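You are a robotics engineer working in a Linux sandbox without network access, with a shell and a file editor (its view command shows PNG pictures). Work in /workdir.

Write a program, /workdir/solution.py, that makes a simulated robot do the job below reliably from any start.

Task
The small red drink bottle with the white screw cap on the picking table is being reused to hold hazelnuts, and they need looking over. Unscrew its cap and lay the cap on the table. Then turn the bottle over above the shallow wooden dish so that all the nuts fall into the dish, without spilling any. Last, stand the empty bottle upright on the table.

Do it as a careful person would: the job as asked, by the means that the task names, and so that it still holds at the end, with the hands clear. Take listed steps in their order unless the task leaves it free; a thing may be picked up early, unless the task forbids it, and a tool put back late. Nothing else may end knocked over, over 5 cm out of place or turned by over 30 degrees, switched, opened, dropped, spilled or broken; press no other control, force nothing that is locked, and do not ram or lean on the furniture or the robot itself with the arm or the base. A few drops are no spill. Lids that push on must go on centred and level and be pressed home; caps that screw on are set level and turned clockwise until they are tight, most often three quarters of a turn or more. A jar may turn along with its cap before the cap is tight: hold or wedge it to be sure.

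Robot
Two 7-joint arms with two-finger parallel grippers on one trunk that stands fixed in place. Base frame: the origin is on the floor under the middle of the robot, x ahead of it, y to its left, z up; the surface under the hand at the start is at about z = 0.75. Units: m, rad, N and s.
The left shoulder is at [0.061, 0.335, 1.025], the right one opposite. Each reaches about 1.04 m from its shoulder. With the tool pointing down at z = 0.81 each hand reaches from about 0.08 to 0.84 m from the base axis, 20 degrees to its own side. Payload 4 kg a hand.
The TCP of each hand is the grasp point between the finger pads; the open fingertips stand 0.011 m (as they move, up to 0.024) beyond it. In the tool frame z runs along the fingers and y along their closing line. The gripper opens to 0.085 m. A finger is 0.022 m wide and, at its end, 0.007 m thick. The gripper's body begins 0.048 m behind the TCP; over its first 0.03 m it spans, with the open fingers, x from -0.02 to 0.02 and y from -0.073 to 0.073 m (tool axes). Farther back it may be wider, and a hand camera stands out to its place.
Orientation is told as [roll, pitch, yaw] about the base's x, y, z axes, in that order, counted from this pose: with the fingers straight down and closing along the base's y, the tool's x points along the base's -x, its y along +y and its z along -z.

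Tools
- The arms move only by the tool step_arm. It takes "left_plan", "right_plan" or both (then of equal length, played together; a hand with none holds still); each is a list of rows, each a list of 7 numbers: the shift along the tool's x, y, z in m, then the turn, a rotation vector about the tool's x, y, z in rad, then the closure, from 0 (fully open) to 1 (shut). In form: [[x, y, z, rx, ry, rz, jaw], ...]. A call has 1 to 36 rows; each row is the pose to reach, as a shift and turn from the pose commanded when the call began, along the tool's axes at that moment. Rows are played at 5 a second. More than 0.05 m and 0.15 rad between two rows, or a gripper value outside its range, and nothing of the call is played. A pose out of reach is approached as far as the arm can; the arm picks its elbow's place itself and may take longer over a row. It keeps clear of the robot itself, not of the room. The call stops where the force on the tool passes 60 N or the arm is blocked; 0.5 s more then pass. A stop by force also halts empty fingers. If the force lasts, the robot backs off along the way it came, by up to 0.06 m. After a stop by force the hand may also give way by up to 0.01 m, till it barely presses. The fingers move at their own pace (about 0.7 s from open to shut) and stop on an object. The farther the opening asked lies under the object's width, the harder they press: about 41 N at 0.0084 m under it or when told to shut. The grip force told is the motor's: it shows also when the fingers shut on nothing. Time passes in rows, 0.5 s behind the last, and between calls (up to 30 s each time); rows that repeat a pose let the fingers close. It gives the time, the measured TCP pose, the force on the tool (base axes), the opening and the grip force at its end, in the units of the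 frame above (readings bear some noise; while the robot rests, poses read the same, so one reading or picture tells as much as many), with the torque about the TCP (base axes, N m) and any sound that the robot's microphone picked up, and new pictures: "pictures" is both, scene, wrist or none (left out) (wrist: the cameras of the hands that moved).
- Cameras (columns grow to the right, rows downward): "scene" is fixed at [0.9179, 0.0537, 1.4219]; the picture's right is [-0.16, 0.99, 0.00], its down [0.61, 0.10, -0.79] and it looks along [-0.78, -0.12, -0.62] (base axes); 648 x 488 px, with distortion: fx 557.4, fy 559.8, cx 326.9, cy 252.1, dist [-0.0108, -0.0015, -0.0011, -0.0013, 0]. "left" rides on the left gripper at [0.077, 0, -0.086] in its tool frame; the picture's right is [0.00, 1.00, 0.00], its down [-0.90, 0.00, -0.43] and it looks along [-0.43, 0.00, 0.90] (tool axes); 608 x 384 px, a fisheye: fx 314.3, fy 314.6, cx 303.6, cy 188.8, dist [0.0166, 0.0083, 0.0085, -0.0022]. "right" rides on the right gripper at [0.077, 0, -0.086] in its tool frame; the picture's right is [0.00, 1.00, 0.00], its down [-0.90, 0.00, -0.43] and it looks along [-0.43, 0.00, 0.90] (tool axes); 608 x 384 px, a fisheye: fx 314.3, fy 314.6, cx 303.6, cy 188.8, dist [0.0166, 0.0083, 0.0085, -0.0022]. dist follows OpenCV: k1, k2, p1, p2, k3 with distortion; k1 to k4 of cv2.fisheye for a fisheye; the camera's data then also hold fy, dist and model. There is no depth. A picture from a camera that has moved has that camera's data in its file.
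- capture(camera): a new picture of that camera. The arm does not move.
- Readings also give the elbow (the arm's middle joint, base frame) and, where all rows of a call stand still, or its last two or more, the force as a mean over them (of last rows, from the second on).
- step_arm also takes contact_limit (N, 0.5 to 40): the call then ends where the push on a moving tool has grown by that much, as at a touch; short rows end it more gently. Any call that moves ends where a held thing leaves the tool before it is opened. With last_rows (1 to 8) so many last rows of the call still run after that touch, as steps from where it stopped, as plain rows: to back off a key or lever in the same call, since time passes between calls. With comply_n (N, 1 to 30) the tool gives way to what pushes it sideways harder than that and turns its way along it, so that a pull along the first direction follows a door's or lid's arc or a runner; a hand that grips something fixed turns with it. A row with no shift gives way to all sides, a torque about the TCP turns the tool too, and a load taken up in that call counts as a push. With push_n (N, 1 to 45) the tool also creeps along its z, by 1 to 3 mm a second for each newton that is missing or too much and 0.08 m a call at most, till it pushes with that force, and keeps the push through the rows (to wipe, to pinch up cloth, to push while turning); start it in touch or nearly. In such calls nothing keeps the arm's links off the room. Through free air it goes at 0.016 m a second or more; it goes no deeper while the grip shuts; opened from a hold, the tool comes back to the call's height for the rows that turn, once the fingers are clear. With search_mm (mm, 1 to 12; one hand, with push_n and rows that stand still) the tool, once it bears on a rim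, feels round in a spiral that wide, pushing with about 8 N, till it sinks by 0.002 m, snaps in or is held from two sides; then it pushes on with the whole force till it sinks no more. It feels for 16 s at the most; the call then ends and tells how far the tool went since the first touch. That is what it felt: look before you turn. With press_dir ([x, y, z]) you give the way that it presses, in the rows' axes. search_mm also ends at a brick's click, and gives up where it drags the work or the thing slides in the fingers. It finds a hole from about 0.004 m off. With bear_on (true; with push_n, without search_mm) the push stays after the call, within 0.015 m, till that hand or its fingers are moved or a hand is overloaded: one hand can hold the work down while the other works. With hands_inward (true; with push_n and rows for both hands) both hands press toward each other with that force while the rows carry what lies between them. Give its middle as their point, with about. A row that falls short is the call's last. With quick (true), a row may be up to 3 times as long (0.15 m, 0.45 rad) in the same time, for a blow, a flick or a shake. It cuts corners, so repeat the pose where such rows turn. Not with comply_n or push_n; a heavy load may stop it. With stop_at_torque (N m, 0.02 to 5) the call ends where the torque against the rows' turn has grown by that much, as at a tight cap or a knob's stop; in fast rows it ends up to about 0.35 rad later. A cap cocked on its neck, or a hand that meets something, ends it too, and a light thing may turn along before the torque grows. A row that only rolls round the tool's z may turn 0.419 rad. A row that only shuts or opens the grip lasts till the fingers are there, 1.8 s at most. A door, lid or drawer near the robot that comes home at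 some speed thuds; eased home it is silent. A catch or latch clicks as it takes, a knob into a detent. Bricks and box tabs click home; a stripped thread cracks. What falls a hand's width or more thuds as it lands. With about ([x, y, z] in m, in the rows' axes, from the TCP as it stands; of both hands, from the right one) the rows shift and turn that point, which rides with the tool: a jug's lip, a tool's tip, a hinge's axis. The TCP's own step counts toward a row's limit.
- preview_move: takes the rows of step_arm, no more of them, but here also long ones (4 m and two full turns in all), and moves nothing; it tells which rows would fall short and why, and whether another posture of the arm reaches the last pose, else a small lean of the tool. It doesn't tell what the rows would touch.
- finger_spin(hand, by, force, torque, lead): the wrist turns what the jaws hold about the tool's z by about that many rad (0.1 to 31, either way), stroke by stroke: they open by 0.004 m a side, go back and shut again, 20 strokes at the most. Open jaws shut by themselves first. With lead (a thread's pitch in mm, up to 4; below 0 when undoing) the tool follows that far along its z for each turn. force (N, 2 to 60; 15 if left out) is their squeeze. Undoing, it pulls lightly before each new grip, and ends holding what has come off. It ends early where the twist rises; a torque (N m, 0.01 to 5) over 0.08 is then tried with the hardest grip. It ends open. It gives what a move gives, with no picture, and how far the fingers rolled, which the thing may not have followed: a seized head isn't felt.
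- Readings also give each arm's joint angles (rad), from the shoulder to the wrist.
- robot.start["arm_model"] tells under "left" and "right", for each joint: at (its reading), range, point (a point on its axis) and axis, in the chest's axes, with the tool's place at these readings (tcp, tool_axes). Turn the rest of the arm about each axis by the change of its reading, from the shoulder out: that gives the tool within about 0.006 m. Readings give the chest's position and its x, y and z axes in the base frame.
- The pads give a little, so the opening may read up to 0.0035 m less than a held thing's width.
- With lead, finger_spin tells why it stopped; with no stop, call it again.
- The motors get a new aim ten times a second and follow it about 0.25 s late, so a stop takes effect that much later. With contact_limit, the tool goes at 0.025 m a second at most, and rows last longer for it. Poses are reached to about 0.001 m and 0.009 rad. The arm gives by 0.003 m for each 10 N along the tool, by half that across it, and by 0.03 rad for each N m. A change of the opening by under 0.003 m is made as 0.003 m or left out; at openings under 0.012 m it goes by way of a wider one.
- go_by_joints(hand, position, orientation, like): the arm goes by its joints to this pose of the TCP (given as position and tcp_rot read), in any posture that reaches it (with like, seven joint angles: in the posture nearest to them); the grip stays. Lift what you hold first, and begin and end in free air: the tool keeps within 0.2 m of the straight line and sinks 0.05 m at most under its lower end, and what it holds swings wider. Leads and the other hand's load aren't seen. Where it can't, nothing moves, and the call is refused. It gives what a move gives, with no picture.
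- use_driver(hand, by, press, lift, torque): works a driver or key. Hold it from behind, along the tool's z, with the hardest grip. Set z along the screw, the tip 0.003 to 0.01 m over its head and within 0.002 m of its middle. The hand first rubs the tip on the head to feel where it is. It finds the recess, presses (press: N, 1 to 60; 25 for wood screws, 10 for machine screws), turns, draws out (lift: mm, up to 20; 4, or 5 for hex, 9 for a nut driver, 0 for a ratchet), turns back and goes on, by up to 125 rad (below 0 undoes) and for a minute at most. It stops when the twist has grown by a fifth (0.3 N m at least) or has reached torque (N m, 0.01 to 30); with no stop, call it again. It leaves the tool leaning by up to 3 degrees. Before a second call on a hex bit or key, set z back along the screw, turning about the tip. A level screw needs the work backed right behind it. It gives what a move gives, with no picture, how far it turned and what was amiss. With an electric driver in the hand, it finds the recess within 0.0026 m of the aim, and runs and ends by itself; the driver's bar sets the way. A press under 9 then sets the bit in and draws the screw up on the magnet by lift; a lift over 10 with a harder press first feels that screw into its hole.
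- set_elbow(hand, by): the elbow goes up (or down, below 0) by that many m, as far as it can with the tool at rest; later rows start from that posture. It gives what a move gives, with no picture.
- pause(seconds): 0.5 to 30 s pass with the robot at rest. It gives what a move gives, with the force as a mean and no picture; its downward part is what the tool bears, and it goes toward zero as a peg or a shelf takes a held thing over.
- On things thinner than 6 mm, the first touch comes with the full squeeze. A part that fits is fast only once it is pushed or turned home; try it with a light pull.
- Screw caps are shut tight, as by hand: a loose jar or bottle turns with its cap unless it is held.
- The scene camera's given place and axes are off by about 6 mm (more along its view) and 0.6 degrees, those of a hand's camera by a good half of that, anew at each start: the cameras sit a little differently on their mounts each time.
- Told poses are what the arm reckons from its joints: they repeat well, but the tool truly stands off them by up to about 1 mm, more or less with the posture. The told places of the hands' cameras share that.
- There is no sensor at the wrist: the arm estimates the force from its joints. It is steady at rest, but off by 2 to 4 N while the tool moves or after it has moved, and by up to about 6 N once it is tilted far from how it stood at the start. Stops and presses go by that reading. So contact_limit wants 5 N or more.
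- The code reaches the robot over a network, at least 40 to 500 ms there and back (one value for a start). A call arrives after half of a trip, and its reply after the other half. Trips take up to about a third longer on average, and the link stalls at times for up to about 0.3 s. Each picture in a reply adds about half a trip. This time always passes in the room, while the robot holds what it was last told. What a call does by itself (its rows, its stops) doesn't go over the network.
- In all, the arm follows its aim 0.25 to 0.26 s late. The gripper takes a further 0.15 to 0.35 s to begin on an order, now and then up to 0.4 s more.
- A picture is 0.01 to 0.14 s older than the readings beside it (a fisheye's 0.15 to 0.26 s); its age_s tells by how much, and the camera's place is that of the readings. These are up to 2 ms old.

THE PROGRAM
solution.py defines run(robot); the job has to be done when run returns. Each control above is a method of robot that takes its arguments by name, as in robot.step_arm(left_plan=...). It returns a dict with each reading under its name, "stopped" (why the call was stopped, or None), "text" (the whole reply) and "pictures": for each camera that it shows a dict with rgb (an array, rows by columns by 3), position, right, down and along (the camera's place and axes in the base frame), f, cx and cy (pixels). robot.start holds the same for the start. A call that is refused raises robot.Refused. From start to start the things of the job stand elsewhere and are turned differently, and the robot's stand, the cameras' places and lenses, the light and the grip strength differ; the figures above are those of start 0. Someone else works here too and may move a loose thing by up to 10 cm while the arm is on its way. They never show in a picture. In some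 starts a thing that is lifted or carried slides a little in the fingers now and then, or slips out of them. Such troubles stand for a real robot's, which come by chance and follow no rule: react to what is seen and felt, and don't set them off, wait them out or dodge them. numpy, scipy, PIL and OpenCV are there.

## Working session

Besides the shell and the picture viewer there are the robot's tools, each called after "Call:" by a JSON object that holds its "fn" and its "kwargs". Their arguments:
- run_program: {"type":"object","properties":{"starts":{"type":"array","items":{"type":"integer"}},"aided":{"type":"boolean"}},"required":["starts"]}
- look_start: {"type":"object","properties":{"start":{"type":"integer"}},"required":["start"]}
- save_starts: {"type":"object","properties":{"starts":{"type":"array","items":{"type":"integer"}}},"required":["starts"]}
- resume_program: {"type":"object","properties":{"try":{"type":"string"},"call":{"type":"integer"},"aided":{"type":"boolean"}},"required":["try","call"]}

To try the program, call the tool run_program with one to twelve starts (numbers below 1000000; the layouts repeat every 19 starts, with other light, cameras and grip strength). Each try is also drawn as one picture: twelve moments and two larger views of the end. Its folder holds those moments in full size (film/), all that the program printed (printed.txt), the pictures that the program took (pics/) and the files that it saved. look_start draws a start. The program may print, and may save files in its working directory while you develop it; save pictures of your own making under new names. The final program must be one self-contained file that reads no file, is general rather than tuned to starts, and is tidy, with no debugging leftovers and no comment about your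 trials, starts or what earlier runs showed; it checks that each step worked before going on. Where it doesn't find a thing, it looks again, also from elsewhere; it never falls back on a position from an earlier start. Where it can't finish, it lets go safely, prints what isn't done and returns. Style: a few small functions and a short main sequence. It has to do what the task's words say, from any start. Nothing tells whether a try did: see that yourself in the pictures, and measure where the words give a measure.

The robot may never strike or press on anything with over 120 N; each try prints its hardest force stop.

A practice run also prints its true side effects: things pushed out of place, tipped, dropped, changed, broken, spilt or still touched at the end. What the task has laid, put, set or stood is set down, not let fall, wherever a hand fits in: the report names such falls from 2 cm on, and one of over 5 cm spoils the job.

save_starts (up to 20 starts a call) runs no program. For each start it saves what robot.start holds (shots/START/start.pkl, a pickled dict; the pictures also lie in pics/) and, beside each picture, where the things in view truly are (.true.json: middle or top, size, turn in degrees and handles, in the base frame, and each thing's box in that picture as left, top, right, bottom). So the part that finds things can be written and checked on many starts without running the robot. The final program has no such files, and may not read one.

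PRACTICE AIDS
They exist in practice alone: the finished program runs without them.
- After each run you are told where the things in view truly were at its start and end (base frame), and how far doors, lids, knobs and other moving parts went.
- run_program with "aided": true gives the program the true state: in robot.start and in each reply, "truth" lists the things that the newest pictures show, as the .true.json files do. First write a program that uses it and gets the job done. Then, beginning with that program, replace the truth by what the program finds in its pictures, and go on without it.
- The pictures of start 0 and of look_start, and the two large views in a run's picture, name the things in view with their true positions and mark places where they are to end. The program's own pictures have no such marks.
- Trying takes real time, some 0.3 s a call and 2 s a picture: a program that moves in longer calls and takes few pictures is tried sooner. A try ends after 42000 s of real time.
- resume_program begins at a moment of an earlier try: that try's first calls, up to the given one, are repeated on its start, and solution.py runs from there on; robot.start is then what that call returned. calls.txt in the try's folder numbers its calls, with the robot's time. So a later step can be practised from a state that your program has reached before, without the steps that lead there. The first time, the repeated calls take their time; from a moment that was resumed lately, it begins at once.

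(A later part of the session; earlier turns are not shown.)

```bash
cd /workdir; cat > kin.py <<'E'
import pickle,json,numpy as np
from scipy.spatial.transform import Rotation as Rot
np.set_printoptions(precision=3,suppress=True,linewidth=160)
def truth(s):
    T={}
    for c in ['scene','left','right']:
        for t in json.load(open(f'/workdir/shots/{s}/pics/000_{c}.true.json'))['things']: T[t['name']]=t
    return T
def start(s): return pickle.load(open(f'/workdir/shots/{s}/start.pkl','rb'))
class Arm:
    def __init__(s,st,h):
        m=st['arm_model'][h]; c=np.array(st['chest position'])
        s.q0=np.array(m['at']); s.P=np.array(m['point'])+c; s.A=np.array(m['axis']); s.A/=np.linalg.norm(s.A,axis=1)[:,None]
        s.tcp=np.array(m['tcp'])+c; s.R=np.array(m['tool_axes']).T; s.lim=np.array(m['range'])
    def fk(s,q):
        R=np.eye(3);t=np.zeros(3);P=[];A=[]
        Rs=Rot.from_rotvec(s.A*(q-s.q0)[:,None]).as_matrix()
        for i in range(7):
            P.append(R@s.P[i]+t);A.append(R@s.A[i])
            t=t+R@(s.P[i]-Rs[i]@s.P[i]);R=R@Rs[i]
        return R@s.tcp+t,R@s.R,np.array(P),np.array(A)
    def ik(s,p,R,q,n=60,null=0.1):
        q=q.copy();mid=s.lim.mean(1);half=(s.lim[:,1]-s.lim[:,0])/2
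        for i in range(n):
            pp,RR,P,A=s.fk(q)
            e=np.r_[p-pp,0.3*Rot.from_matrix(R@RR.T).as_rotvec()]
            J=np.vstack([np.cross(A,pp-P).T,0.3*A.T])
            Ji=J.T@np.linalg.inv(J@J.T+1e-4*np.eye(6))
            g=-((q-mid)/half)**5*null*(i<n-8)
            dq=Ji@e+(np.eye(7)-Ji@J)@g
            q=np.clip(q+dq*min(1,0.3/(abs(dq).max()+1e-9)),s.lim[:,0],s.lim[:,1])
        return q,np.linalg.norm(e)
    def margin(s,q): return np.minimum(q-s.lim[:,0],s.lim[:,1]-q)
def side(h,tilt=0):
    z=np.array([np.cos(h),np.sin(h),0]);x=np.array([0,0,1.]);y=np.cross(z,x)
    return np.c_[x,y,z]@Rot.from_rotvec([0,-tilt,0]).as_matrix()
if __name__=='__main__':
    st=start(0);a=Arm(st,'left')
    print(side(0,0.5))
    for s in [0,2,4,5,9,12,14,15]:
        b=np.array(truth(s)['smoothie bottle']['centre']);b[2]=0.81
        print(s,b)
        for h in range(-140,-10,15):
            q,e=a.ik(b,side(np.radians(h)),np.array([-0.3,0.9,0,1.8,-1,1.2,0.]),n=150)
            print('   ',h,q,round(e,4),round(a.margin(q).min(),2),'elbow',a.fk(q)[2][3],'wr',a.fk(q)[2][5])
E
python3 kin.py
```

```text
[[ 0.479  0.     0.878]
 [ 0.    -1.     0.   ]
 [ 0.878  0.    -0.479]]
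0 [0.554 0.02  0.81 ]
    -140 [ 0.367  1.895 -1.494  0.035  0.124  2.042  1.998] 0.1584 0.0 elbow [0.438 0.197 0.897] wr [0.714 0.078 0.803]
    -125 [-0.11   1.774 -0.991  0.536 -0.311  1.769  2.045] 0.0 0.27 elbow [0.47  0.383 0.945] wr [0.731 0.274 0.81 ]
    -110 [-0.34   1.698 -0.968  1.033 -0.395  1.305  2.175] 0.0 0.5 elbow [0.451 0.477 0.977] wr [0.66  0.311 0.81 ]
    -95 [-0.533  1.741 -1.073  1.389 -0.407  0.869  2.274] 0.0 0.46 elbow [0.414 0.549 0.959] wr [0.581 0.328 0.81 ]
    -80 [-0.69   1.883 -1.2    1.682 -0.44   0.421  2.426] 0.0 0.32 elbow [0.364 0.593 0.901] wr [0.5   0.325 0.81 ]
    -65 [ 0.352  1.376  0.342  1.956 -2.276  1.939  3.054] 0.0007 0.0 elbow [0.45  0.193 1.104] wr [0.423 0.3   0.81 ]
    -50 [ 0.527  1.416  0.326  2.126 -2.713  2.042  3.004] 0.0059 0.0 elbow [0.422 0.126 1.088] wr [0.355 0.257 0.81 ]
    -35 [ 0.581  1.414  0.086  2.197 -3.054  2.042  3.054] 0.0193 0.0 elbow [0.41  0.106 1.09 ] wr [0.3   0.197 0.81 ]
    -20 [ 0.549  1.405 -0.267  2.231 -3.054  2.042  3.054] 0.1825 0.0 elbow [0.417 0.118 1.096] wr [0.251 0.136 0.83 ]
2 [ 0.399 -0.067  0.81 ]
    -140 [-0.033  1.719 -1.008  0.984 -0.234  1.515  2.12 ] 0.0 0.48 elbow [0.476 0.352 0.968] wr [0.636 0.132 0.81 ]
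    -125 [-0.229  1.714 -1.031  1.328 -0.283  1.124  2.196] 0.0 0.49 elbow [0.464 0.433 0.97 ] wr [0.576 0.187 0.81 ]
    -110 [-0.417  1.809 -1.127  1.624 -0.25   0.714  2.236] 0.0 0.39 elbow [0.431 0.505 0.931] wr [0.505 0.224 0.81 ]
    -95 [-0.581  2.006 -1.235  1.884 -0.043  0.284  2.156] 0.0 0.19 elbow [0.376 0.549 0.853] wr [0.426 0.241 0.81 ]
    -80 [ 0.677  1.452  0.416  2.149 -2.269  2.042  3.054] 0.0677 0.0 elbow [0.389 0.072 1.072] wr [0.342 0.24  0.81 ]
    -65 [ 0.782  1.517  0.28   2.323 -2.676  2.042  3.054] 0.1214 0.0 elbow [0.362 0.038 1.046] wr [0.259 0.221 0.812]
    -50 [ 0.886  1.546  0.013  2.393 -3.054  2.042  3.054] 0.1495 0.0 elbow [0.33  0.007 1.035] wr [0.185 0.18  0.816]
    -35 [ 0.95   1.528 -0.46   2.531 -3.054  2.042  3.054] 0.3498 0.0 elbow [ 0.309 -0.008  1.046] wr [0.094 0.146 0.876]
    -20 [ 1.047  1.407 -0.978  2.531 -3.054  2.042  3.054] 0.6088 0.0 elbow [ 0.274 -0.025  1.099] wr [0.022 0.105 0.963]
4 [ 0.305 -0.061  0.81 ]
    -140 [-0.146  1.714 -1.028  1.398 -0.18   1.204  2.172] 0.0 0.49 elbow [0.472 0.399 0.97 ] wr [0.542 0.138 0.81 ]
    -125 [-0.339  1.781 -1.077  1.669 -0.171  0.839  2.205] 0.0 0.42 elbow [0.446 0.475 0.943] wr [0.482 0.193 0.81 ]
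    -110 [-0.523  1.93  -1.138  1.92  -0.058  0.451  2.177] 0.0 0.27 elbow [0.398 0.536 0.882] wr [0.411 0.23  0.81 ]
    -95 [ 0.698  1.487  0.448  2.21  -1.952  2.042  3.054] 0.1305 0.0 elbow [0.385 0.065 1.057] wr [0.323 0.252 0.812]
    -80 [ 0.771  1.667  0.335  2.531 -2.246  2.042  3.054] 0.2804 0.0 elbow [0.364 0.042 0.982] wr [0.206 0.271 0.836]
    -65 [ 0.915  2.199  0.155  2.531 -2.728  2.042  3.054] 0.5516 0.0 elbow [0.271 0.064 0.777] wr [0.097 0.326 0.783]
    -50 [2.023 1.865 0.579 2.465 2.162 1.624 1.85 ] 0.0 0.07 elbow [-0.11  -0.034  0.9  ] wr [0.106 0.176 0.81 ]
    -35 [ 0.434  2.199 -1.09   2.333 -2.026  2.042 -1.195] 0.1378 0.0 elbow [0.376 0.193 0.782] wr [0.077 0.106 0.829]
    -20 [ 0.782  2.199 -1.416  2.182 -1.626  2.042 -0.848] 0.3115 0.0 elbow [0.312 0.095 0.783] wr [0.014 0.03  0.862]
5 [0.394 0.248 0.81 ]
    -140 [-0.606  1.692 -0.972  1.119  0.05   1.878  2.194] 0.0 0.16 elbow [0.399 0.575 0.979] wr [0.631 0.447 0.81 ]
    -125 [-0.804  1.689 -0.987  1.314  0.012  1.632  2.166] 0.0 0.41 elbow [0.344 0.637 0.98 ] wr [0.571 0.502 0.81 ]
    -110 [-1.001  1.696 -0.989  1.52  -0.019  1.369  2.168] 0.0 0.5 elbow [0.279 0.686 0.978] wr [0.5   0.539 0.81 ]
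    -95 [-1.202  1.727 -0.991  1.731 -0.03   1.091  2.183] 0.0 0.47 elbow [0.202 0.721 0.965] wr [0.421 0.556 0.81 ]
    -80 [-1.409  1.799 -0.992  1.941 -0.003  0.796  2.19 ] 0.0 0.4 elbow [0.118 0.737 0.935] wr [0.34  0.553 0.81 ]
    -65 [-1.623  1.919 -0.972  2.146  0.108  0.488  2.156] 0.0 0.28 elbow [0.031 0.726 0.886] wr [0.263 0.528 0.81 ]
    -50 [-1.832  2.063 -0.875  2.336  0.344  0.171  2.057] 0.0 0.14 elbow [-0.044  0.688  0.83 ] wr [0.195 0.485 0.81 ]
    -35 [-0.796  1.773  0.056  2.515 -1.594  1.751  3.054] 0.3679 0.0 elbow [0.344 0.628 0.94 ] wr [0.141 0.426 0.81 ]
    -20 [-0.536  2.095 -0.007  2.531 -1.709  2.042  3.054] 0.4638 0.0 elbow [0.37  0.521 0.814] wr [0.105 0.354 0.787]
9 [0.249 0.074 0.81 ]
    -140 [-0.501  1.72  -0.985  1.718  0.014  1.177  2.168] 0.0 0.48 elbow [0.422 0.537 0.968] wr [0.486 0.273 0.81 ]
    -125 [-0.711  1.777 -0.979  1.917  0.035  0.905  2.171] 0.0 0.42 elbow [0.367 0.606 0.944] wr [0.426 0.328 0.81 ]
    -110 [-0.93   1.871 -0.955  2.113  0.112  0.621  2.154] 0.0 0.33 elbow [0.295 0.658 0.906] wr [0.355 0.365 0.81 ]
    -95 [-1.16   1.999 -0.878  2.299  0.308  0.335  2.07 ] 0.0 0.2 elbow [0.207 0.686 0.855] wr [0.276 0.382 0.81 ]
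    -80 [-1.367  2.117 -0.682  2.464  0.606  0.031  1.967] 0.0 0.07 elbow [0.126 0.686 0.81 ] wr [0.195 0.379 0.81 ]
    -65 [-0.438  2.025 -0.009  2.531 -1.578  1.562  3.054] 0.4509 0.0 elbow [0.4   0.495 0.84 ] wr [0.122 0.356 0.791]
    -50 [-0.346  2.199 -0.055  2.531 -1.573  1.842  3.054] 0.5075 0.0 elbow [0.379 0.451 0.778] wr [0.089 0.329 0.784]
    -35 [2.271 1.868 0.013 2.531 1.555 1.478 1.869] 0.0078 0.0 elbow [-0.195  0.019  0.902] wr [-0.006  0.25   0.805]
    -20 [ 2.127  1.599 -0.029  2.408  1.414  1.432  2.285] 0.0 0.12 elbow [-0.158 -0.03   1.013] wr [-0.042  0.18   0.81 ]
12 [0.297 0.194 0.81 ]
    -140 [-0.69   1.68  -0.96   1.552  0.085  1.521  2.181] 0.0 0.52 elbow [0.378 0.603 0.984] wr [0.534 0.393 0.81 ]
    -125 [-0.897  1.7   -0.959  1.715  0.072  1.301  2.171] 0.0 0.5 elbow [0.314 0.662 0.976] wr [0.474 0.448 0.81 ]
    -110 [-1.111  1.738 -0.948  1.888  0.079  1.067  2.171] 0.0 0.46 elbow [0.237 0.706 0.96 ] wr [0.403 0.485 0.81 ]
    -95 [-1.335  1.799 -0.92   2.064  0.121  0.824  2.168] 0.0 0.4 elbow [0.148 0.731 0.935] wr [0.324 0.502 0.81 ]
    -80 [-1.574  1.887 -0.858  2.236  0.223  0.579  2.145] 0.0 0.29 elbow [0.051 0.731 0.899] wr [0.243 0.499 0.81 ]
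    -65 [-1.833  1.991 -0.728  2.395  0.423  0.342  2.08 ] 0.0 0.14 elbow [-0.047  0.701  0.857] wr [0.166 0.474 0.81 ]
    -50 [-2.104  2.081 -0.484  2.526  0.741  0.118  1.984] 0.0 0.01 elbow [-0.133  0.644  0.822] wr [0.098 0.431 0.81 ]
    -35 [-2.43   2.142 -0.121  2.531  0.724 -0.052  2.316] 0.0496 0.0 elbow [-0.212  0.557  0.798] wr [0.043 0.374 0.787]
    -20 [ 2.231  2.069 -0.14   2.531  1.436  1.333  1.623] 0.0284 0.0 elbow [-0.163  0.034  0.825] wr [0.003 0.299 0.792]
14 [0.645 0.096 0.81 ]
    -140 [ 0.063  2.065 -0.244  0.035 -1.153  2.042 -3.054] 0.3895 0.0 elbow [0.431 0.312 0.827] wr [0.702 0.286 0.67 ]
    -125 [ 0.27   1.964 -1.258  0.035 -0.256  2.042  1.776] 0.2375 0.0 elbow [0.439 0.235 0.869] wr [0.717 0.146 0.751]
    -110 [-0.182  1.804 -0.879  0.305 -0.495  1.822  2.004] 0.0 0.22 elbow [0.462 0.412 0.933] wr [0.751 0.387 0.81 ]
    -95 [-0.449  1.689 -0.917  0.945 -0.519  1.281  2.194] 0.0 0.51 elbow [0.434 0.518 0.98 ] wr [0.672 0.404 0.81 ]
    -80 [-0.64   1.73  -1.059  1.328 -0.541  0.818  2.34 ] 0.0 0.47 elbow [0.389 0.586 0.964] wr [0.591 0.401 0.81 ]
    -65 [-0.122  1.342 -0.026  1.651 -1.885  1.501  3.008] 0.0 0.05 elbow [0.466 0.385 1.121] wr [0.514 0.376 0.81 ]
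    -50 [ 0.269  1.373  0.361  1.891 -2.477  1.876  2.93 ] 0.0 0.12 elbow [0.46  0.226 1.105] wr [0.446 0.333 0.81 ]
    -35 [ 0.469  1.398  0.362  2.037 -2.935  1.918  2.85 ] 0.0 0.12 elbow [0.433 0.148 1.095] wr [0.391 0.273 0.81 ]
    -20 [ 0.399  1.361 -0.01   2.082 -3.054  1.867  3.054] 0.0691 0.0 elbow [0.441 0.175 1.113] wr [0.352 0.203 0.813]
15 [0.625 0.286 0.81 ]
    -140 [-0.265  2.05   0.146  0.035 -1.2    2.042 -3.054] 0.3737 0.0 elbow [0.419 0.433 0.83 ] wr [0.684 0.5   0.675]
    -125 [ 0.031  1.942 -1.35   0.035  0.007  2.042  1.996] 0.2467 0.0 elbow [0.454 0.328 0.878] wr [0.748 0.307 0.768]
    -110 [-0.265  1.896 -1.37   0.035  0.022  2.042  1.966] 0.0835 0.0 elbow [0.444 0.445 0.896] wr [0.736 0.512 0.8  ]
    -95 [-0.688  1.736 -0.973  0.744 -0.313  1.635  2.092] 0.0 0.41 elbow [0.376 0.6   0.961] wr [0.652 0.594 0.81 ]
    -80 [-0.892  1.69  -0.975  1.162 -0.392  1.21   2.211] 0.0 0.51 elbow [0.316 0.661 0.98 ] wr [0.571 0.591 0.81 ]
    -65 [-1.082  1.76  -1.09   1.491 -0.393  0.779  2.299] 0.0 0.44 elbow [0.247 0.7   0.951] wr [0.494 0.566 0.81 ]
    -50 [-0.4    1.334  0.119  1.797 -1.844  1.679  3.054] 0.0137 0.0 elbow [0.435 0.494 1.123] wr [0.426 0.523 0.81 ]
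    -35 [-0.077  1.406  0.397  2.031 -2.349  2.042  3.054] 0.0009 0.0 elbow [0.474 0.368 1.092] wr [0.371 0.463 0.81 ]
    -20 [ 0.021  1.43   0.267  2.186 -2.73   2.042  3.054] 0.0261 0.0 elbow [0.477 0.327 1.082] wr [0.334 0.392 0.81 ]
```

```bash
cd /workdir; cat > solution.py <<'E'
import numpy as np
from scipy.spatial.transform import Rotation as Rot, Slerp
np.set_printoptions(precision=4,suppress=True,linewidth=160)
R0=np.diag([-1.,1,-1]); UP=np.array([0,0,1.])
def rv(v): return Rot.from_rotvec(v).as_matrix()
def side(h,p): 
    z=np.array([np.cos(h),np.sin(h),0]); return np.c_[UP,np.cross(z,UP),z]@rv([0,p,0])
def down(yaw=0,pitch=0): return rv([0,0,yaw])@rv([0,pitch,0])@R0
class Hand:
    def __init__(s,rig,name): s.rig=rig; s.name=name; s.jaw=0.
    def g(s,k): return s.rig.last[f'{s.name}_{k}']
    @property
    def p(s): return np.array(s.g('position'))
    @property
    def R(s): return Rot.from_euler('xyz',s.g('tcp_rot')).as_matrix()@R0
    def rows(s,poses):
        return [[*(s.R.T@(p-s.p)),*Rot.from_matrix(s.R.T@R).as_rotvec(),s.jaw] for p,R in poses]
    def play(s,poses,**kw):
        for i in range(0,len(poses),36):
            r=s.rig.call('step_arm',**{s.name+'_plan':s.rows(poses[i:i+36])},**kw)
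            if r['stopped']: break
        return r
    def move(s,p,R=None,v=0.035,w=0.12,**kw):
        R=s.R if R is None else R; p=np.array(p,float)
        d=Rot.from_matrix(R@s.R.T).as_rotvec()
        n=int(max(np.linalg.norm(p-s.p)/v,np.linalg.norm(d)/w))+1
        r=s.play([(s.p+(p-s.p)*t,rv(d*t)@s.R) for t in np.arange(1,n+1)/n],**kw)
        print(s.name,'move err',s.p-p,Rot.from_matrix(R@s.R.T).as_rotvec(),'q',s.g('joint angles'),'F',s.g('ft_force'))
        return r
    def grip(s,jaw,**kw):
        s.jaw=jaw; r=s.play([(s.p,s.R)]*2,**kw); print(s.name,'grip',s.g('width'),s.g('grasp_force')); return r
class Rig:
    def __init__(s,robot): s.robot=robot; s.last=dict(robot.start); s.T={}; s.note(robot.start)
    def note(s,r):
        for t in r.get('truth',[]): s.T[t['name']]=t
    def call(s,f,**kw):
        r=getattr(s.robot,f)(**kw); s.last.update(r); s.note(r)
        if r['stopped']: print('STOP',f,r['stopped'])
        return r
def run(robot):
    rig=Rig(robot); L=Hand(rig,'left'); Rr=Hand(rig,'right')
    b=np.array(rig.T['smoothie bottle']['centre']); d=np.array(rig.T['walnut dish']['centre'])
    R=side(np.radians(-100),np.radians(10)); g=np.array([b[0],b[1],0.812])
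    pre=g-0.1*R[:,2]
    print(robot.preview_move(left_plan=L.rows([(pre+[0,0,0.15],R),(pre,R),(g,R)]))['text'])
    L.move(pre+[0,0,0.15],R,pictures='both')
    L.move(pre,R,pictures='both')
    L.move(g,R,v=0.015,pictures='both')
    print(L.grip(1,pictures='both')['text'])
    Rd=down(np.radians(0))
    Rr.move([b[0],b[1],1.05],Rd,pictures='both')
    Rr.move([b[0],b[1],0.905],Rd,v=0.015,pictures='both')
    print(Rr.grip(1,pictures='both')['text'])
    r=rig.call('finger_spin',hand='right',by=-8,force=40,torque=2,lead=-3)
    print(r['text'])
    print(robot.capture(camera='left')['text'])
    robot.capture(camera='right')
    robot.capture(camera='scene')
E
```

```text
(no output)
```

Call:
{"fn": "run_program", "kwargs": {"starts": [18], "aided": true}}

```text
start 18: the program ran to its end; ended at 59 s after 12 calls; force stops 0; side effects: smoothie bottle/cap is still touched; picture: runs/002_start18/film.png
truly, at the start (base frame, m): smoothie bottle middle [0.415, 0.092, 0.824], turned -138.0 degrees; picking table top [0.4, -0.14, 0.75], turned 90.0 degrees; walnut dish middle [0.448, -0.17, 0.765], turned -20.0 degrees; lid middle [0.415, 0.092, 0.894], turned -138.0 degrees; cafe order carton right flap middle [0.4, -0.439, 0.862], turned to 250.1 degrees (shut 0.0, open 190.0)
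truly, at the end (base frame, m): smoothie bottle middle [0.415, 0.094, 0.828], turned -79.0 degrees; picking table top [0.4, -0.14, 0.75], turned 90.0 degrees; walnut dish middle [0.448, -0.17, 0.765], turned -20.0 degrees; lid middle [0.415, 0.093, 0.898], turned -79.0 degrees
truly, parts that move: cafe order carton right flap turns from 0 (shut) to 190 (open) degrees: 250.1 at the start, 250.1 to 250.1 on the way, 250.1 at the end
06]
right_width: 0.0852
right_grasp_force: 0.0
right_joint angles: [-0.358, 0.332, -1.047, 1.44, 0.288, 1.531, 2.464]
right_elbow: [0.181, -0.3839, 1.4242]
left joints allow a turn about the tool's z of: [1.396, -6.109]
chest position: [-0.0, -0.0002, 1.0248]
chest axes: [[1.0, 0.0, 0.0], [0.0, 1.0, 0.0], [0.0, 0.0, 1.0]]
hardest press of base, trunk or arm so far: 55 N
stops so far: 2
right move err [ 0.      0.0002 -0.0004] [0.004 0.002 0.002] q [0.511, 0.73, -0.857, 0.99, 0.531, 1.618, 1.944] F [-0.3, 0.2, -2.1]
right move err [-0.0001  0.0001  0.0004] [0.    0.002 0.002] q [0.469, 0.831, -0.805, 1.307, 0.597, 1.244, 1.847] F [1.5, -0.1, -1.2]
right grip 0.0404 49.3
time: 18.5
left_position: [0.4337, 0.187, 0.8595]
left_tcp_rot: [-3.021, 1.407, -1.625]
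left_ft_force: [2.8, -3.1, -0.2]
left_mean force: [2.78, -3.13, -0.14]
left_moment: [0.11, 0.1, -0.48]
left_width: 0.0
left_grasp_force: 25.1
left_joint angles: [-0.808, 1.531, -0.698, 1.637, -0.599, 1.312, 2.602]
left_elbow: [0.3458, 0.6378, 1.046]
right_position: [0.4148, 0.0925, 0.9056]
right_tcp_rot: [0.007, 0.002, 0.0]
right_ft_force: [1.4, -0.3, 0.9]
right_mean force: [1.33, -0.25, 0.31]
right_moment: [-0.01, 0.3, -0.12]
right_width: 0.0404
right_grasp_force: 49.3
right_joint angles: [0.466, 0.833, -0.808, 1.307, 0.595, 1.241, 1.85]
right_elbow: [0.3381, -0.1979, 1.3121]
right joints allow a turn about the tool's z of: [5.934, -1.396]
chest position: [-0.0, -0.0002, 1.0248]
chest axes: [[1.0, 0.0, 0.0], [0.0, 1.0, 0.0], [0.0, 0.0, 1.0]]
hardest press of base, trunk or arm so far: 55 N
stops so far: 2
STOP finger_spin it has come off its thread and is still held
time: 58.2
left_position: [0.4337, 0.187, 0.8594]
left_tcp_rot: [-3.021, 1.407, -1.625]
left_ft_force: [3.0, -3.4, 0.3]
left_moment: [0.16, 0.06, -0.5]
left_width: 0.0
left_grasp_force: 25.9
left_joint angles: [-0.808, 1.531, -0.698, 1.637, -0.599, 1.312, 2.601]
left_elbow: [0.3458, 0.6378, 1.046]
right_position: [0.4149, 0.0926, 0.9118]
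right_tcp_rot: [0.012, 0.0, 1.044]
right_ft_force: [1.1, 0.2, -4.7]
right_moment: [-0.06, 0.27, -0.12]
right_width: 0.0404
right_grasp_force: 48.3
right_joint angles: [0.4, 0.899, -0.993, 1.288, 0.728, 1.328, 2.813]
right_elbow: [0.363, -0.211, 1.291]
chest position: [-0.0, -0.0002, 1.0248]
chest axes: [[1.0, 0.0, 0.0], [0.0, 1.0, 0.0], [0.0, 0.0, 1.0]]
hardest press of base, trunk or arm so far: 55 N
stops so far: 2
fingers rolled: -7.33
strokes: 3
stopped: it has come off its thread and is still held
taken
```

```bash
cd /workdir; ls runs/002_start18 runs/002_start18/pics; head -40 runs/002_start18/printed.txt; cat runs/002_start18/calls.txt | cut -c1-200
```

```text
runs/002_start18:
calls.txt
film
film.png
pics
printed.txt
solution.py

runs/002_start18/pics:
000_left.json
000_left.png
000_right.json
000_right.png
000_scene.json
000_scene.png
002_left.json
002_left.png
002_scene.json
002_scene.png
003_left.json
003_left.png
003_scene.json
003_scene.png
004_left.json
004_left.png
004_scene.json
004_scene.png
005_left.json
005_left.png
005_scene.json
005_scene.png
006_right.json
006_right.png
006_scene.json
006_scene.png
007_right.json
007_right.png
007_scene.json
007_scene.png
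008_right.json
008_right.png
008_scene.json
008_scene.png
011_left.json
011_left.png
012_right.json
012_right.png
013_scene.json
013_scene.png
every row is in reach
left move err [-0.0001  0.     -0.    ] [ 0.0026 -0.004   0.0034] q [-0.845, 1.367, -0.768, 1.747, -0.679, 1.321, 2.512] F [2.9, -2.9, 0.4]
STOP step_arm stopped in row 5 (left hand): the arm was blocked (forearm on something outside); the commanded pose is now the measured one
left move err [-0.0003  0.0008  0.0565] [0.004  0.0115 0.0082] q [-0.803, 1.553, -0.684, 1.613, -0.59, 1.339, 2.601] F [1.9, -3.2, -1.3]
STOP step_arm stopped in row 3 (left hand): the arm was blocked (forearm on something outside); the commanded pose is now the measured one
left move err [0.0188 0.0951 0.0478] [-0.0083  0.0219 -0.0035] q [-0.808, 1.529, -0.698, 1.639, -0.599, 1.312, 2.602] F [2.8, -2.7, 0.0]
left grip 0.0 25.2
time: 10.8
left_position: [0.4337, 0.187, 0.8595]
left_tcp_rot: [-3.021, 1.407, -1.625]
left_ft_force: [2.7, -2.7, 0.0]
left_mean force: [2.69, -2.78, -0.04]
left_moment: [0.13, 0.13, -0.45]
left_width: 0.0
left_grasp_force: 25.2
left_joint angles: [-0.808, 1.531, -0.696, 1.637, -0.599, 1.312, 2.602]
left_elbow: [0.3458, 0.6378, 1.046]
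right_position: [0.4221, -0.1823, 1.1045]
right_tcp_rot: [0.0, -0.002, 0.0]
right_ft_force: [0.4, -0.5, -1.6]
right_mean force: [0.28, -0.48, -1.5]
right_moment: [0.19, 0.11, -0.06]
right_width: 0.0852
right_grasp_force: 0.0
right_joint angles: [-0.358, 0.332, -1.047, 1.44, 0.288, 1.531, 2.464]
right_elbow: [0.181, -0.3839, 1.4242]
left joints allow a turn about the tool's z of: [1.396, -6.109]
chest position: [-0.0, -0.0002, 1.0248]
chest axes: [[1.0, 0.0, 0.0], [0.0, 1.0, 0.0], [0.0, 0.0, 1.0]]
hardest press of base, trunk or arm so far: 55 N
stops so far: 2
right move err [ 0.      0.0002 -0.0004] [0.004 0.002 0.002] q [0.511, 0.73, -0.857, 0.99, 0.531, 1.618, 1.944] F [-0.3, 0.2, -2.1]
right move err [-0.0001  0.0001  0.0004] [0.    0.002 0.002] q [0.469, 0.831, -0.805, 1.307, 0.597, 1.244, 1.847] F [1.5, -0.1, -1.2]
right grip 0.0404 49.3
time: 18.5
left_position: [0.4337, 0.187, 0.8595]
left_tcp_rot: [-3.021, 1.407, -1.625]
left_ft_force: [2.8, -3.1, -0.2]
left_mean force: [2.78, -3.13, -0.14]
left_moment: [0.11, 0.1, -0.48]
1 0.1 s preview_move
2 4.6 s step_arm
3 6.4 s step_arm
4 8.5 s step_arm
5 10.8 s step_arm
6 13.3 s step_arm
7 16.4 s step_arm
8 18.5 s step_arm
9 58.2 s finger_spin
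10 58.4 s capture
11 58.7 s capture
12 59.0 s capture
```

View /workdir/runs/002_start18/film.png

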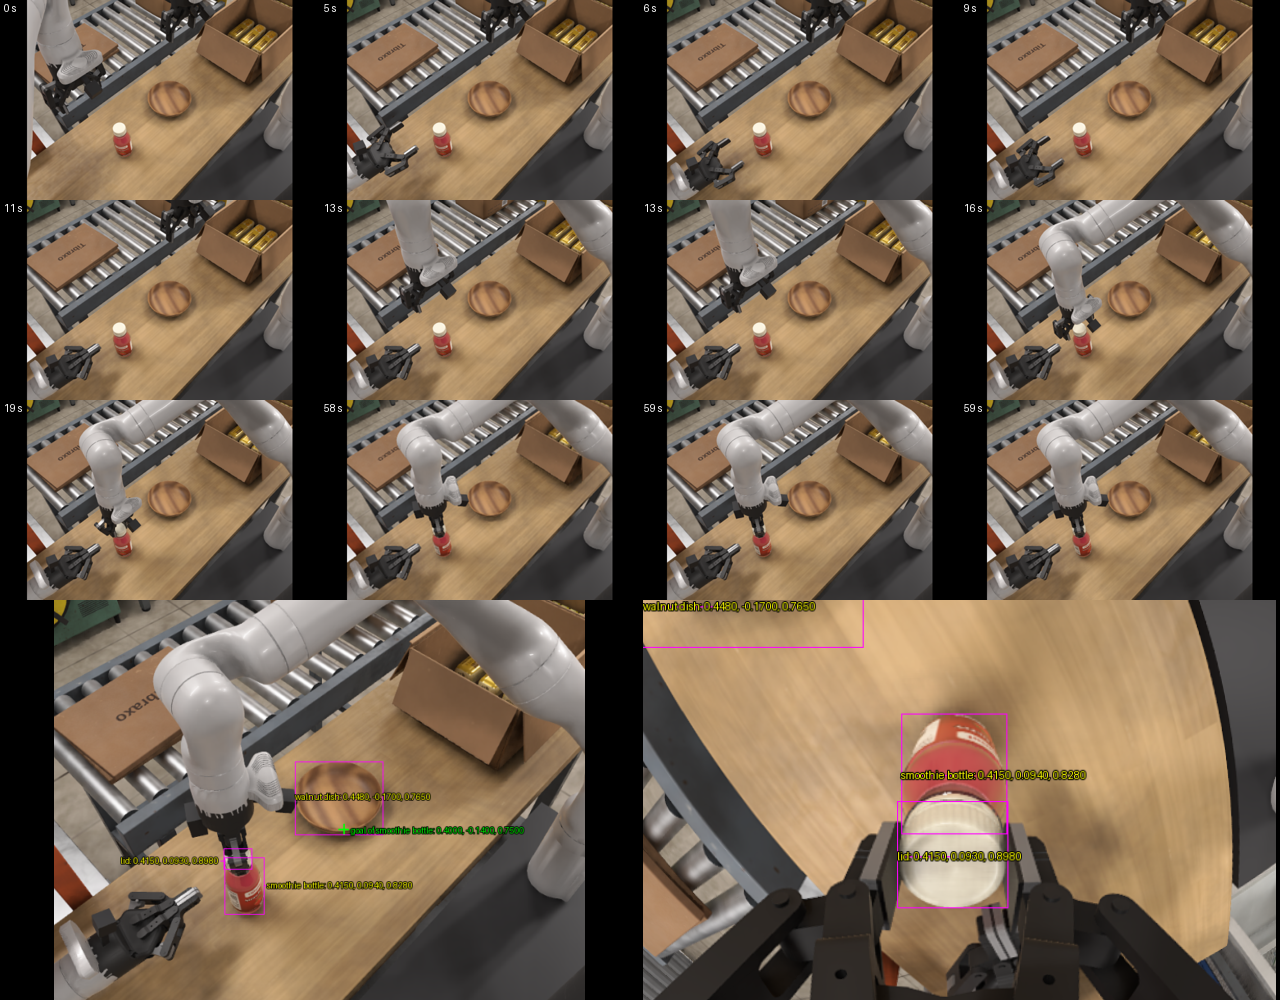

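```bash
cd /workdir; sed -i 's/@rv(\[0,p,0\])$/@rv([0,-p,0])/' solution.py; grep -n "def side" -A1 solution.py
```

```text
6:def side(h,p): 
7-    z=np.array([np.cos(h),np.sin(h),0]); return np.c_[UP,np.cross(z,UP),z]@rv([0,-p,0])
```

Call:
{"fn": "run_program", "kwargs": {"starts": [18], "aided": true}}

```text
start 18: the program ran to its end; ended at 59 s after 12 calls; force stops 0; side effects: smoothie bottle is still touched; smoothie bottle/cap is still touched; picture: runs/003_start18/film.png
truly, at the start (base frame, m): smoothie bottle middle [0.415, 0.092, 0.824], turned -138.0 degrees; picking table top [0.4, -0.14, 0.75], turned 90.0 degrees; walnut dish middle [0.448, -0.17, 0.765], turned -20.0 degrees; lid middle [0.415, 0.092, 0.894], turned -138.0 degrees; cafe order carton right flap middle [0.4, -0.439, 0.862], turned to 250.1 degrees (shut 0.0, open 190.0)
truly, at the end (base frame, m): smoothie bottle middle [0.415, 0.092, 0.824], turned -138.0 degrees; picking table top [0.4, -0.14, 0.75], turned 90.0 degrees; walnut dish middle [0.448, -0.17, 0.765], turned -20.0 degrees; lid middle [0.415, 0.092, 0.902], turned -78.0 degrees
truly, parts that move: cafe order carton right flap turns from 0 (shut) to 190 (open) degrees: 250.1 at the start, 250.1 to 250.1 on the way, 250.1 at the end
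9]
right_position: [0.4221, -0.1823, 1.1045]
right_tcp_rot: [0.0, -0.002, -0.002]
right_ft_force: [0.4, 0.6, -1.6]
right_mean force: [0.45, 0.54, -1.48]
right_moment: [-0.13, 0.07, -0.1]
right_width: 0.0852
right_grasp_force: 0.2
right_joint angles: [-0.358, 0.332, -1.047, 1.44, 0.288, 1.531, 2.464]
right_elbow: [0.1809, -0.3839, 1.4237]
left joints allow a turn about the tool's z of: [1.92, -6.109]
chest position: [-0.0, -0.0002, 1.0248]
chest axes: [[1.0, 0.0, 0.0], [0.0, 1.0, 0.0], [0.0, 0.0, 1.0]]
right move err [ 0.     -0.0006  0.0008] [-0.002  0.002  0.002] q [0.506, 0.724, -0.86, 0.995, 0.529, 1.613, 1.946] F [0.0, 0.0, -2.6]
right move err [ 0.     -0.0002 -0.0006] [-0.002  0.002  0.002] q [0.469, 0.831, -0.803, 1.311, 0.599, 1.241, 1.847] F [1.2, 0.0, -0.8]
right grip 0.0404 48.4
time: 19.8
left_position: [0.4149, 0.0923, 0.8117]
left_tcp_rot: [0.003, 1.391, 1.4]
left_ft_force: [2.3, -1.3, -1.1]
left_mean force: [2.34, -1.45, -0.91]
left_moment: [-0.09, 0.29, -0.26]
left_width: 0.0528
left_grasp_force: 47.1
left_joint angles: [-0.656, 1.405, -0.733, 1.864, -0.672, 0.822, 2.628]
left_elbow: [0.384, 0.588, 1.0979]
right_position: [0.415, 0.0921, 0.9047]
right_tcp_rot: [-0.003, 0.004, 0.0]
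right_ft_force: [1.1, 0.1, -2.2]
right_mean force: [0.87, 0.24, -1.97]
right_moment: [-0.18, 0.27, -0.11]
right_width: 0.0404
right_grasp_force: 48.4
right_joint angles: [0.473, 0.836, -0.803, 1.299, 0.595, 1.255, 1.85]
right_elbow: [0.3389, -0.1957, 1.31]
right joints allow a turn about the tool's z of: [5.934, -1.396]
chest position: [-0.0, -0.0002, 1.0248]
chest axes: [[1.0, 0.0, 0.0], [0.0, 1.0, 0.0], [0.0, 0.0, 1.0]]
STOP finger_spin it has come off its thread and is still held
time: 58.0
left_position: [0.4148, 0.0922, 0.8117]
left_tcp_rot: [0.002, 1.389, 1.4]
left_ft_force: [1.3, -1.7, -0.2]
left_moment: [0.01, -0.05, -0.03]
left_width: 0.0528
left_grasp_force: 47.1
left_joint angles: [-0.656, 1.405, -0.733, 1.866, -0.672, 0.819, 2.627]
left_elbow: [0.384, 0.588, 1.099]
right_position: [0.4151, 0.0915, 0.9137]
right_tcp_rot: [-0.003, -0.002, 1.047]
right_ft_force: [0.5, -0.3, -1.8]
right_moment: [0.01, 0.07, -0.22]
right_width: 0.0404
right_grasp_force: 48.1
right_joint angles: [0.407, 0.888, -0.984, 1.293, 0.733, 1.33, 2.81]
right_elbow: [0.3602, -0.2099, 1.294]
chest position: [-0.0, -0.0002, 1.0248]
chest axes: [[1.0, 0.0, 0.0], [0.0, 1.0, 0.0], [0.0, 0.0, 1.0]]
fingers rolled: -7.33
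strokes: 3
stopped: it has come off its thread and is still held
taken
```

```bash
cd /workdir; python3 - <<'E'
s=open('solution.py').read()
open('devlib.txt','w').write(s[:s.index('def run(robot)')])
E
cat > exp.txt <<'E'
def run(robot):
    rig=Rig(robot); L=Hand(rig,'left'); Rr=Hand(rig,'right'); L.jaw=1; Rr.jaw=1
    print(list(robot.start))
    b=Rr.p.copy()
    Rr.move(b+[0,0,0.04],v=0.015,pictures='both')
    robot.capture(camera='left')
    Rr.move([0.3,-0.05,0.95],down())
    Rr.move([0.3,-0.05,0.79],down(),pictures='wrist')
    r=Rr.move([0.3,-0.05,0.755],down(),v=0.005,contact_limit=6,pictures='wrist');print(r['text'])
    Rr.grip(0.2,pictures='wrist')
    Rr.move([0.3,-0.05,0.95],down(),pictures='wrist')
    R=down(0,0.445)
    cam=R@[0.077,0,-0.086]
    for z in (1.12,1.05):
        Rr.move(np.array([b[0],b[1],z])-cam,R,pictures='both')
    for t in rig.T.values(): print(t)
E
cat devlib.txt exp.txt > solution.py
```

```text
(no output)
```

Call:
{"fn": "resume_program", "kwargs": {"try": "003_start18", "call": 9, "aided": true}}

```text
start 18: the program ran to its end; ended at 74 s after 9 calls; force stops 0; side effects: smoothie bottle is still touched; picture: runs/004_start18/film.png
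truly, at the start (base frame, m): smoothie bottle middle [0.415, 0.092, 0.824], turned -138.0 degrees; picking table top [0.4, -0.14, 0.75], turned 90.0 degrees; walnut dish middle [0.448, -0.17, 0.765], turned -20.0 degrees; lid middle [0.415, 0.092, 0.894], turned -138.0 degrees; cafe order carton right flap middle [0.4, -0.439, 0.862], turned to 250.1 degrees (shut 0.0, open 190.0)
truly, at the end (base frame, m): smoothie bottle middle [0.415, 0.092, 0.824], turned -138.0 degrees; picking table top [0.4, -0.14, 0.75], turned 90.0 degrees; walnut dish middle [0.448, -0.17, 0.765], turned -20.0 degrees; lid middle [0.299, -0.049, 0.757], turned -138.0 degrees
truly, parts that move: cafe order carton right flap turns from 0 (shut) to 190 (open) degrees: 250.1 at the start, 250.1 to 250.1 on the way, 250.1 at the end
move err [ 0.0001  0.0012 -0.0002] [0. 0. 0.] q [0.417, 0.674, -0.628, 2.082, 0.703, 0.606, 1.599] F [0.6, -0.9, -2.1]
STOP step_arm stopped in row 5 (right hand): the force on the tool changed by as much as was asked; the commanded pose now lies on the row's line, as far along as the tool got
right move err [-0.0001  0.0005  0.018 ] [0. 0. 0.] q [0.449, 0.705, -0.585, 2.096, 0.747, 0.555, 1.56] F [1.8, 0.2, -0.7]
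time: 65.9
left_position: [0.4151, 0.0922, 0.8118]
left_tcp_rot: [0.003, 1.389, 1.4]
left_ft_force: [1.5, -2.0, 0.4]
left_moment: [0.07, -0.08, -0.05]
left_width: 0.0528
left_grasp_force: 47.0
left_joint angles: [-0.656, 1.405, -0.733, 1.864, -0.672, 0.82, 2.627]
left_elbow: [0.3839, 0.5879, 1.0991]
right_position: [0.2999, -0.0495, 0.773]
right_tcp_rot: [0.0, 0.0, 0.0]
right_ft_force: [1.8, 0.2, -0.7]
right_moment: [-0.01, 0.34, -0.08]
right_width: 0.0404
right_grasp_force: 48.0
right_joint angles: [0.449, 0.705, -0.585, 2.096, 0.747, 0.555, 1.56]
right_elbow: [0.3061, -0.219, 1.3471]
right joints allow a turn about the tool's z of: [6.283, -1.92]
chest position: [-0.0, -0.0002, 1.0248]
chest axes: [[1.0, 0.0, 0.0], [0.0, 1.0, 0.0], [0.0, 0.0, 1.0]]
stopped in row 5 (right hand): the force on the tool changed by as much as was asked; the commanded pose now lies on the row's line, as far along as the tool got
right grip 0.068 0.2
right move err [-0.0001 -0.0008 -0.0003] [0.    0.001 0.   ] q [0.162, 0.4, -0.934, 1.878, 0.372, 1.047, 1.894] F [2.1, 0.1, -2.9]
right move err [-0.0002  0.0006  0.0001] [ 0.0018  0.     -0.0029] q [0.56, 1.093, -0.808, 0.384, 0.347, 2.051, 2.18] F [0.7, 0.4, -0.4]
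right move err [0.0003 0.0001 0.0003] [ 0.0018  0.     -0.0029] q [0.485, 1.11, -0.806, 0.627, 0.342, 1.833, 2.175] F [2.0, -1.9, -2.9]
{'name': 'smoothie bottle', 'centre': [0.415, 0.092, 0.824], 'size': [0.056, 0.056, 0.148], 'yaw': -138.0, 'tilt': 0, 'foot_top_z': [0.75, 0.898]}
{'name': 'picking table', 'top': [0.4, -0.14, 0.75], 'size': [1.44, 0.4], 'yaw': 90.0}
{'name': 'walnut dish', 'centre': [0.448, -0.17, 0.765], 'size': [0.17, 0.166, 0.031], 'yaw': -20.0, 'tilt': 0, 'foot_top_z': [0.75, 0.781]}
{'name': 'lid', 'centre': [0.299, -0.049, 0.757], 'size': [0.041, 0.041, 0.015], 'yaw': -138.0, 'tilt': 0, 'foot_top_z': [0.75, 0.765]}
{'name': 'cafe order carton right flap', 'centre': [0.4, -0.439, 0.862], 'handles': [[0.4, -0.421, 0.814]], 'moves': 'turns', 'axis': [-1.0, 0.0, 0.0], 'pivot': [0.4, -0.46, 0.921], 'now': 250.1, 'shut_open': [0.0, 190.0]}
```

```bash
cd /workdir; cat > grid.py <<'E'
import sys,numpy as np,cv2
# grid.py out cols width files...
out,cols,w=sys.argv[1],int(sys.argv[2]),int(sys.argv[3]);ims=[]
for f in sys.argv[4:]:
    im=cv2.imread(f);im=cv2.resize(im,(w,int(im.shape[0]*w/im.shape[1])),interpolation=cv2.INTER_AREA if w<im.shape[1] else cv2.INTER_CUBIC)
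    p=f.split('/');cv2.putText(im,(p[1] if len(p)>2 else '')+' '+p[-1][:-4],(3,14),0,0.45,(0,255,255),1);ims.append(im)
h=max(i.shape[0] for i in ims);ims=[np.pad(i,((0,h-i.shape[0]),(0,0),(0,0))) for i in ims]
while len(ims)%cols: ims.append(ims[0]*0)
cv2.imwrite(out,np.vstack([np.hstack(ims[i:i+cols]) for i in range(0,len(ims),cols)]))
E
ls runs/004_start18/pics/*.png; cd runs; head -12 003_start18/printed.txt | cut -c1-220; cd ..; python3 grid.py view/a.png 3 520 runs/003_start18/pics/00[2345]_left.png runs/003_start18/pics/00[67]_right.png runs/004_start18/pics/*_left.png runs/004_start18/pics/*_right.png
```

```text
runs/004_start18/pics/015_right.png
runs/004_start18/pics/015_scene.png
runs/004_start18/pics/016_left.png
runs/004_start18/pics/018_right.png
runs/004_start18/pics/019_right.png
runs/004_start18/pics/021_right.png
runs/004_start18/pics/022_right.png
runs/004_start18/pics/023_right.png
runs/004_start18/pics/023_scene.png
runs/004_start18/pics/024_right.png
runs/004_start18/pics/024_scene.png
every row is in reach
left move err [-0.      0.0003  0.0003] [ 0.0065 -0.002  -0.0018] q [-0.845, 1.009, -0.777, 1.82, -0.668, 1.225, 2.361] F [1.1, -1.4, -0.2]
left move err [ 0.0001  0.0009 -0.0003] [-0.0034 -0.0007  0.0002] q [-0.78, 1.321, -0.648, 1.744, -0.557, 1.096, 2.541] F [1.5, -3.2, -0.4]
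left move err [-0.0003 -0.0005 -0.001 ] [-0.0055 -0.0007  0.0021] q [-0.653, 1.407, -0.731, 1.862, -0.672, 0.822, 2.628] F [2.3, -2.3, -1.0]
left grip 0.0528 47.2
time: 10.8
left_position: [0.4148, 0.0922, 0.8117]
left_tcp_rot: [0.005, 1.391, 1.403]
left_ft_force: [2.3, -1.5, -0.9]
left_mean force: [2.47, -1.3, -0.96]
left_moment: [-0.09, 0.32, -0.29]
left_width: 0.0528
```

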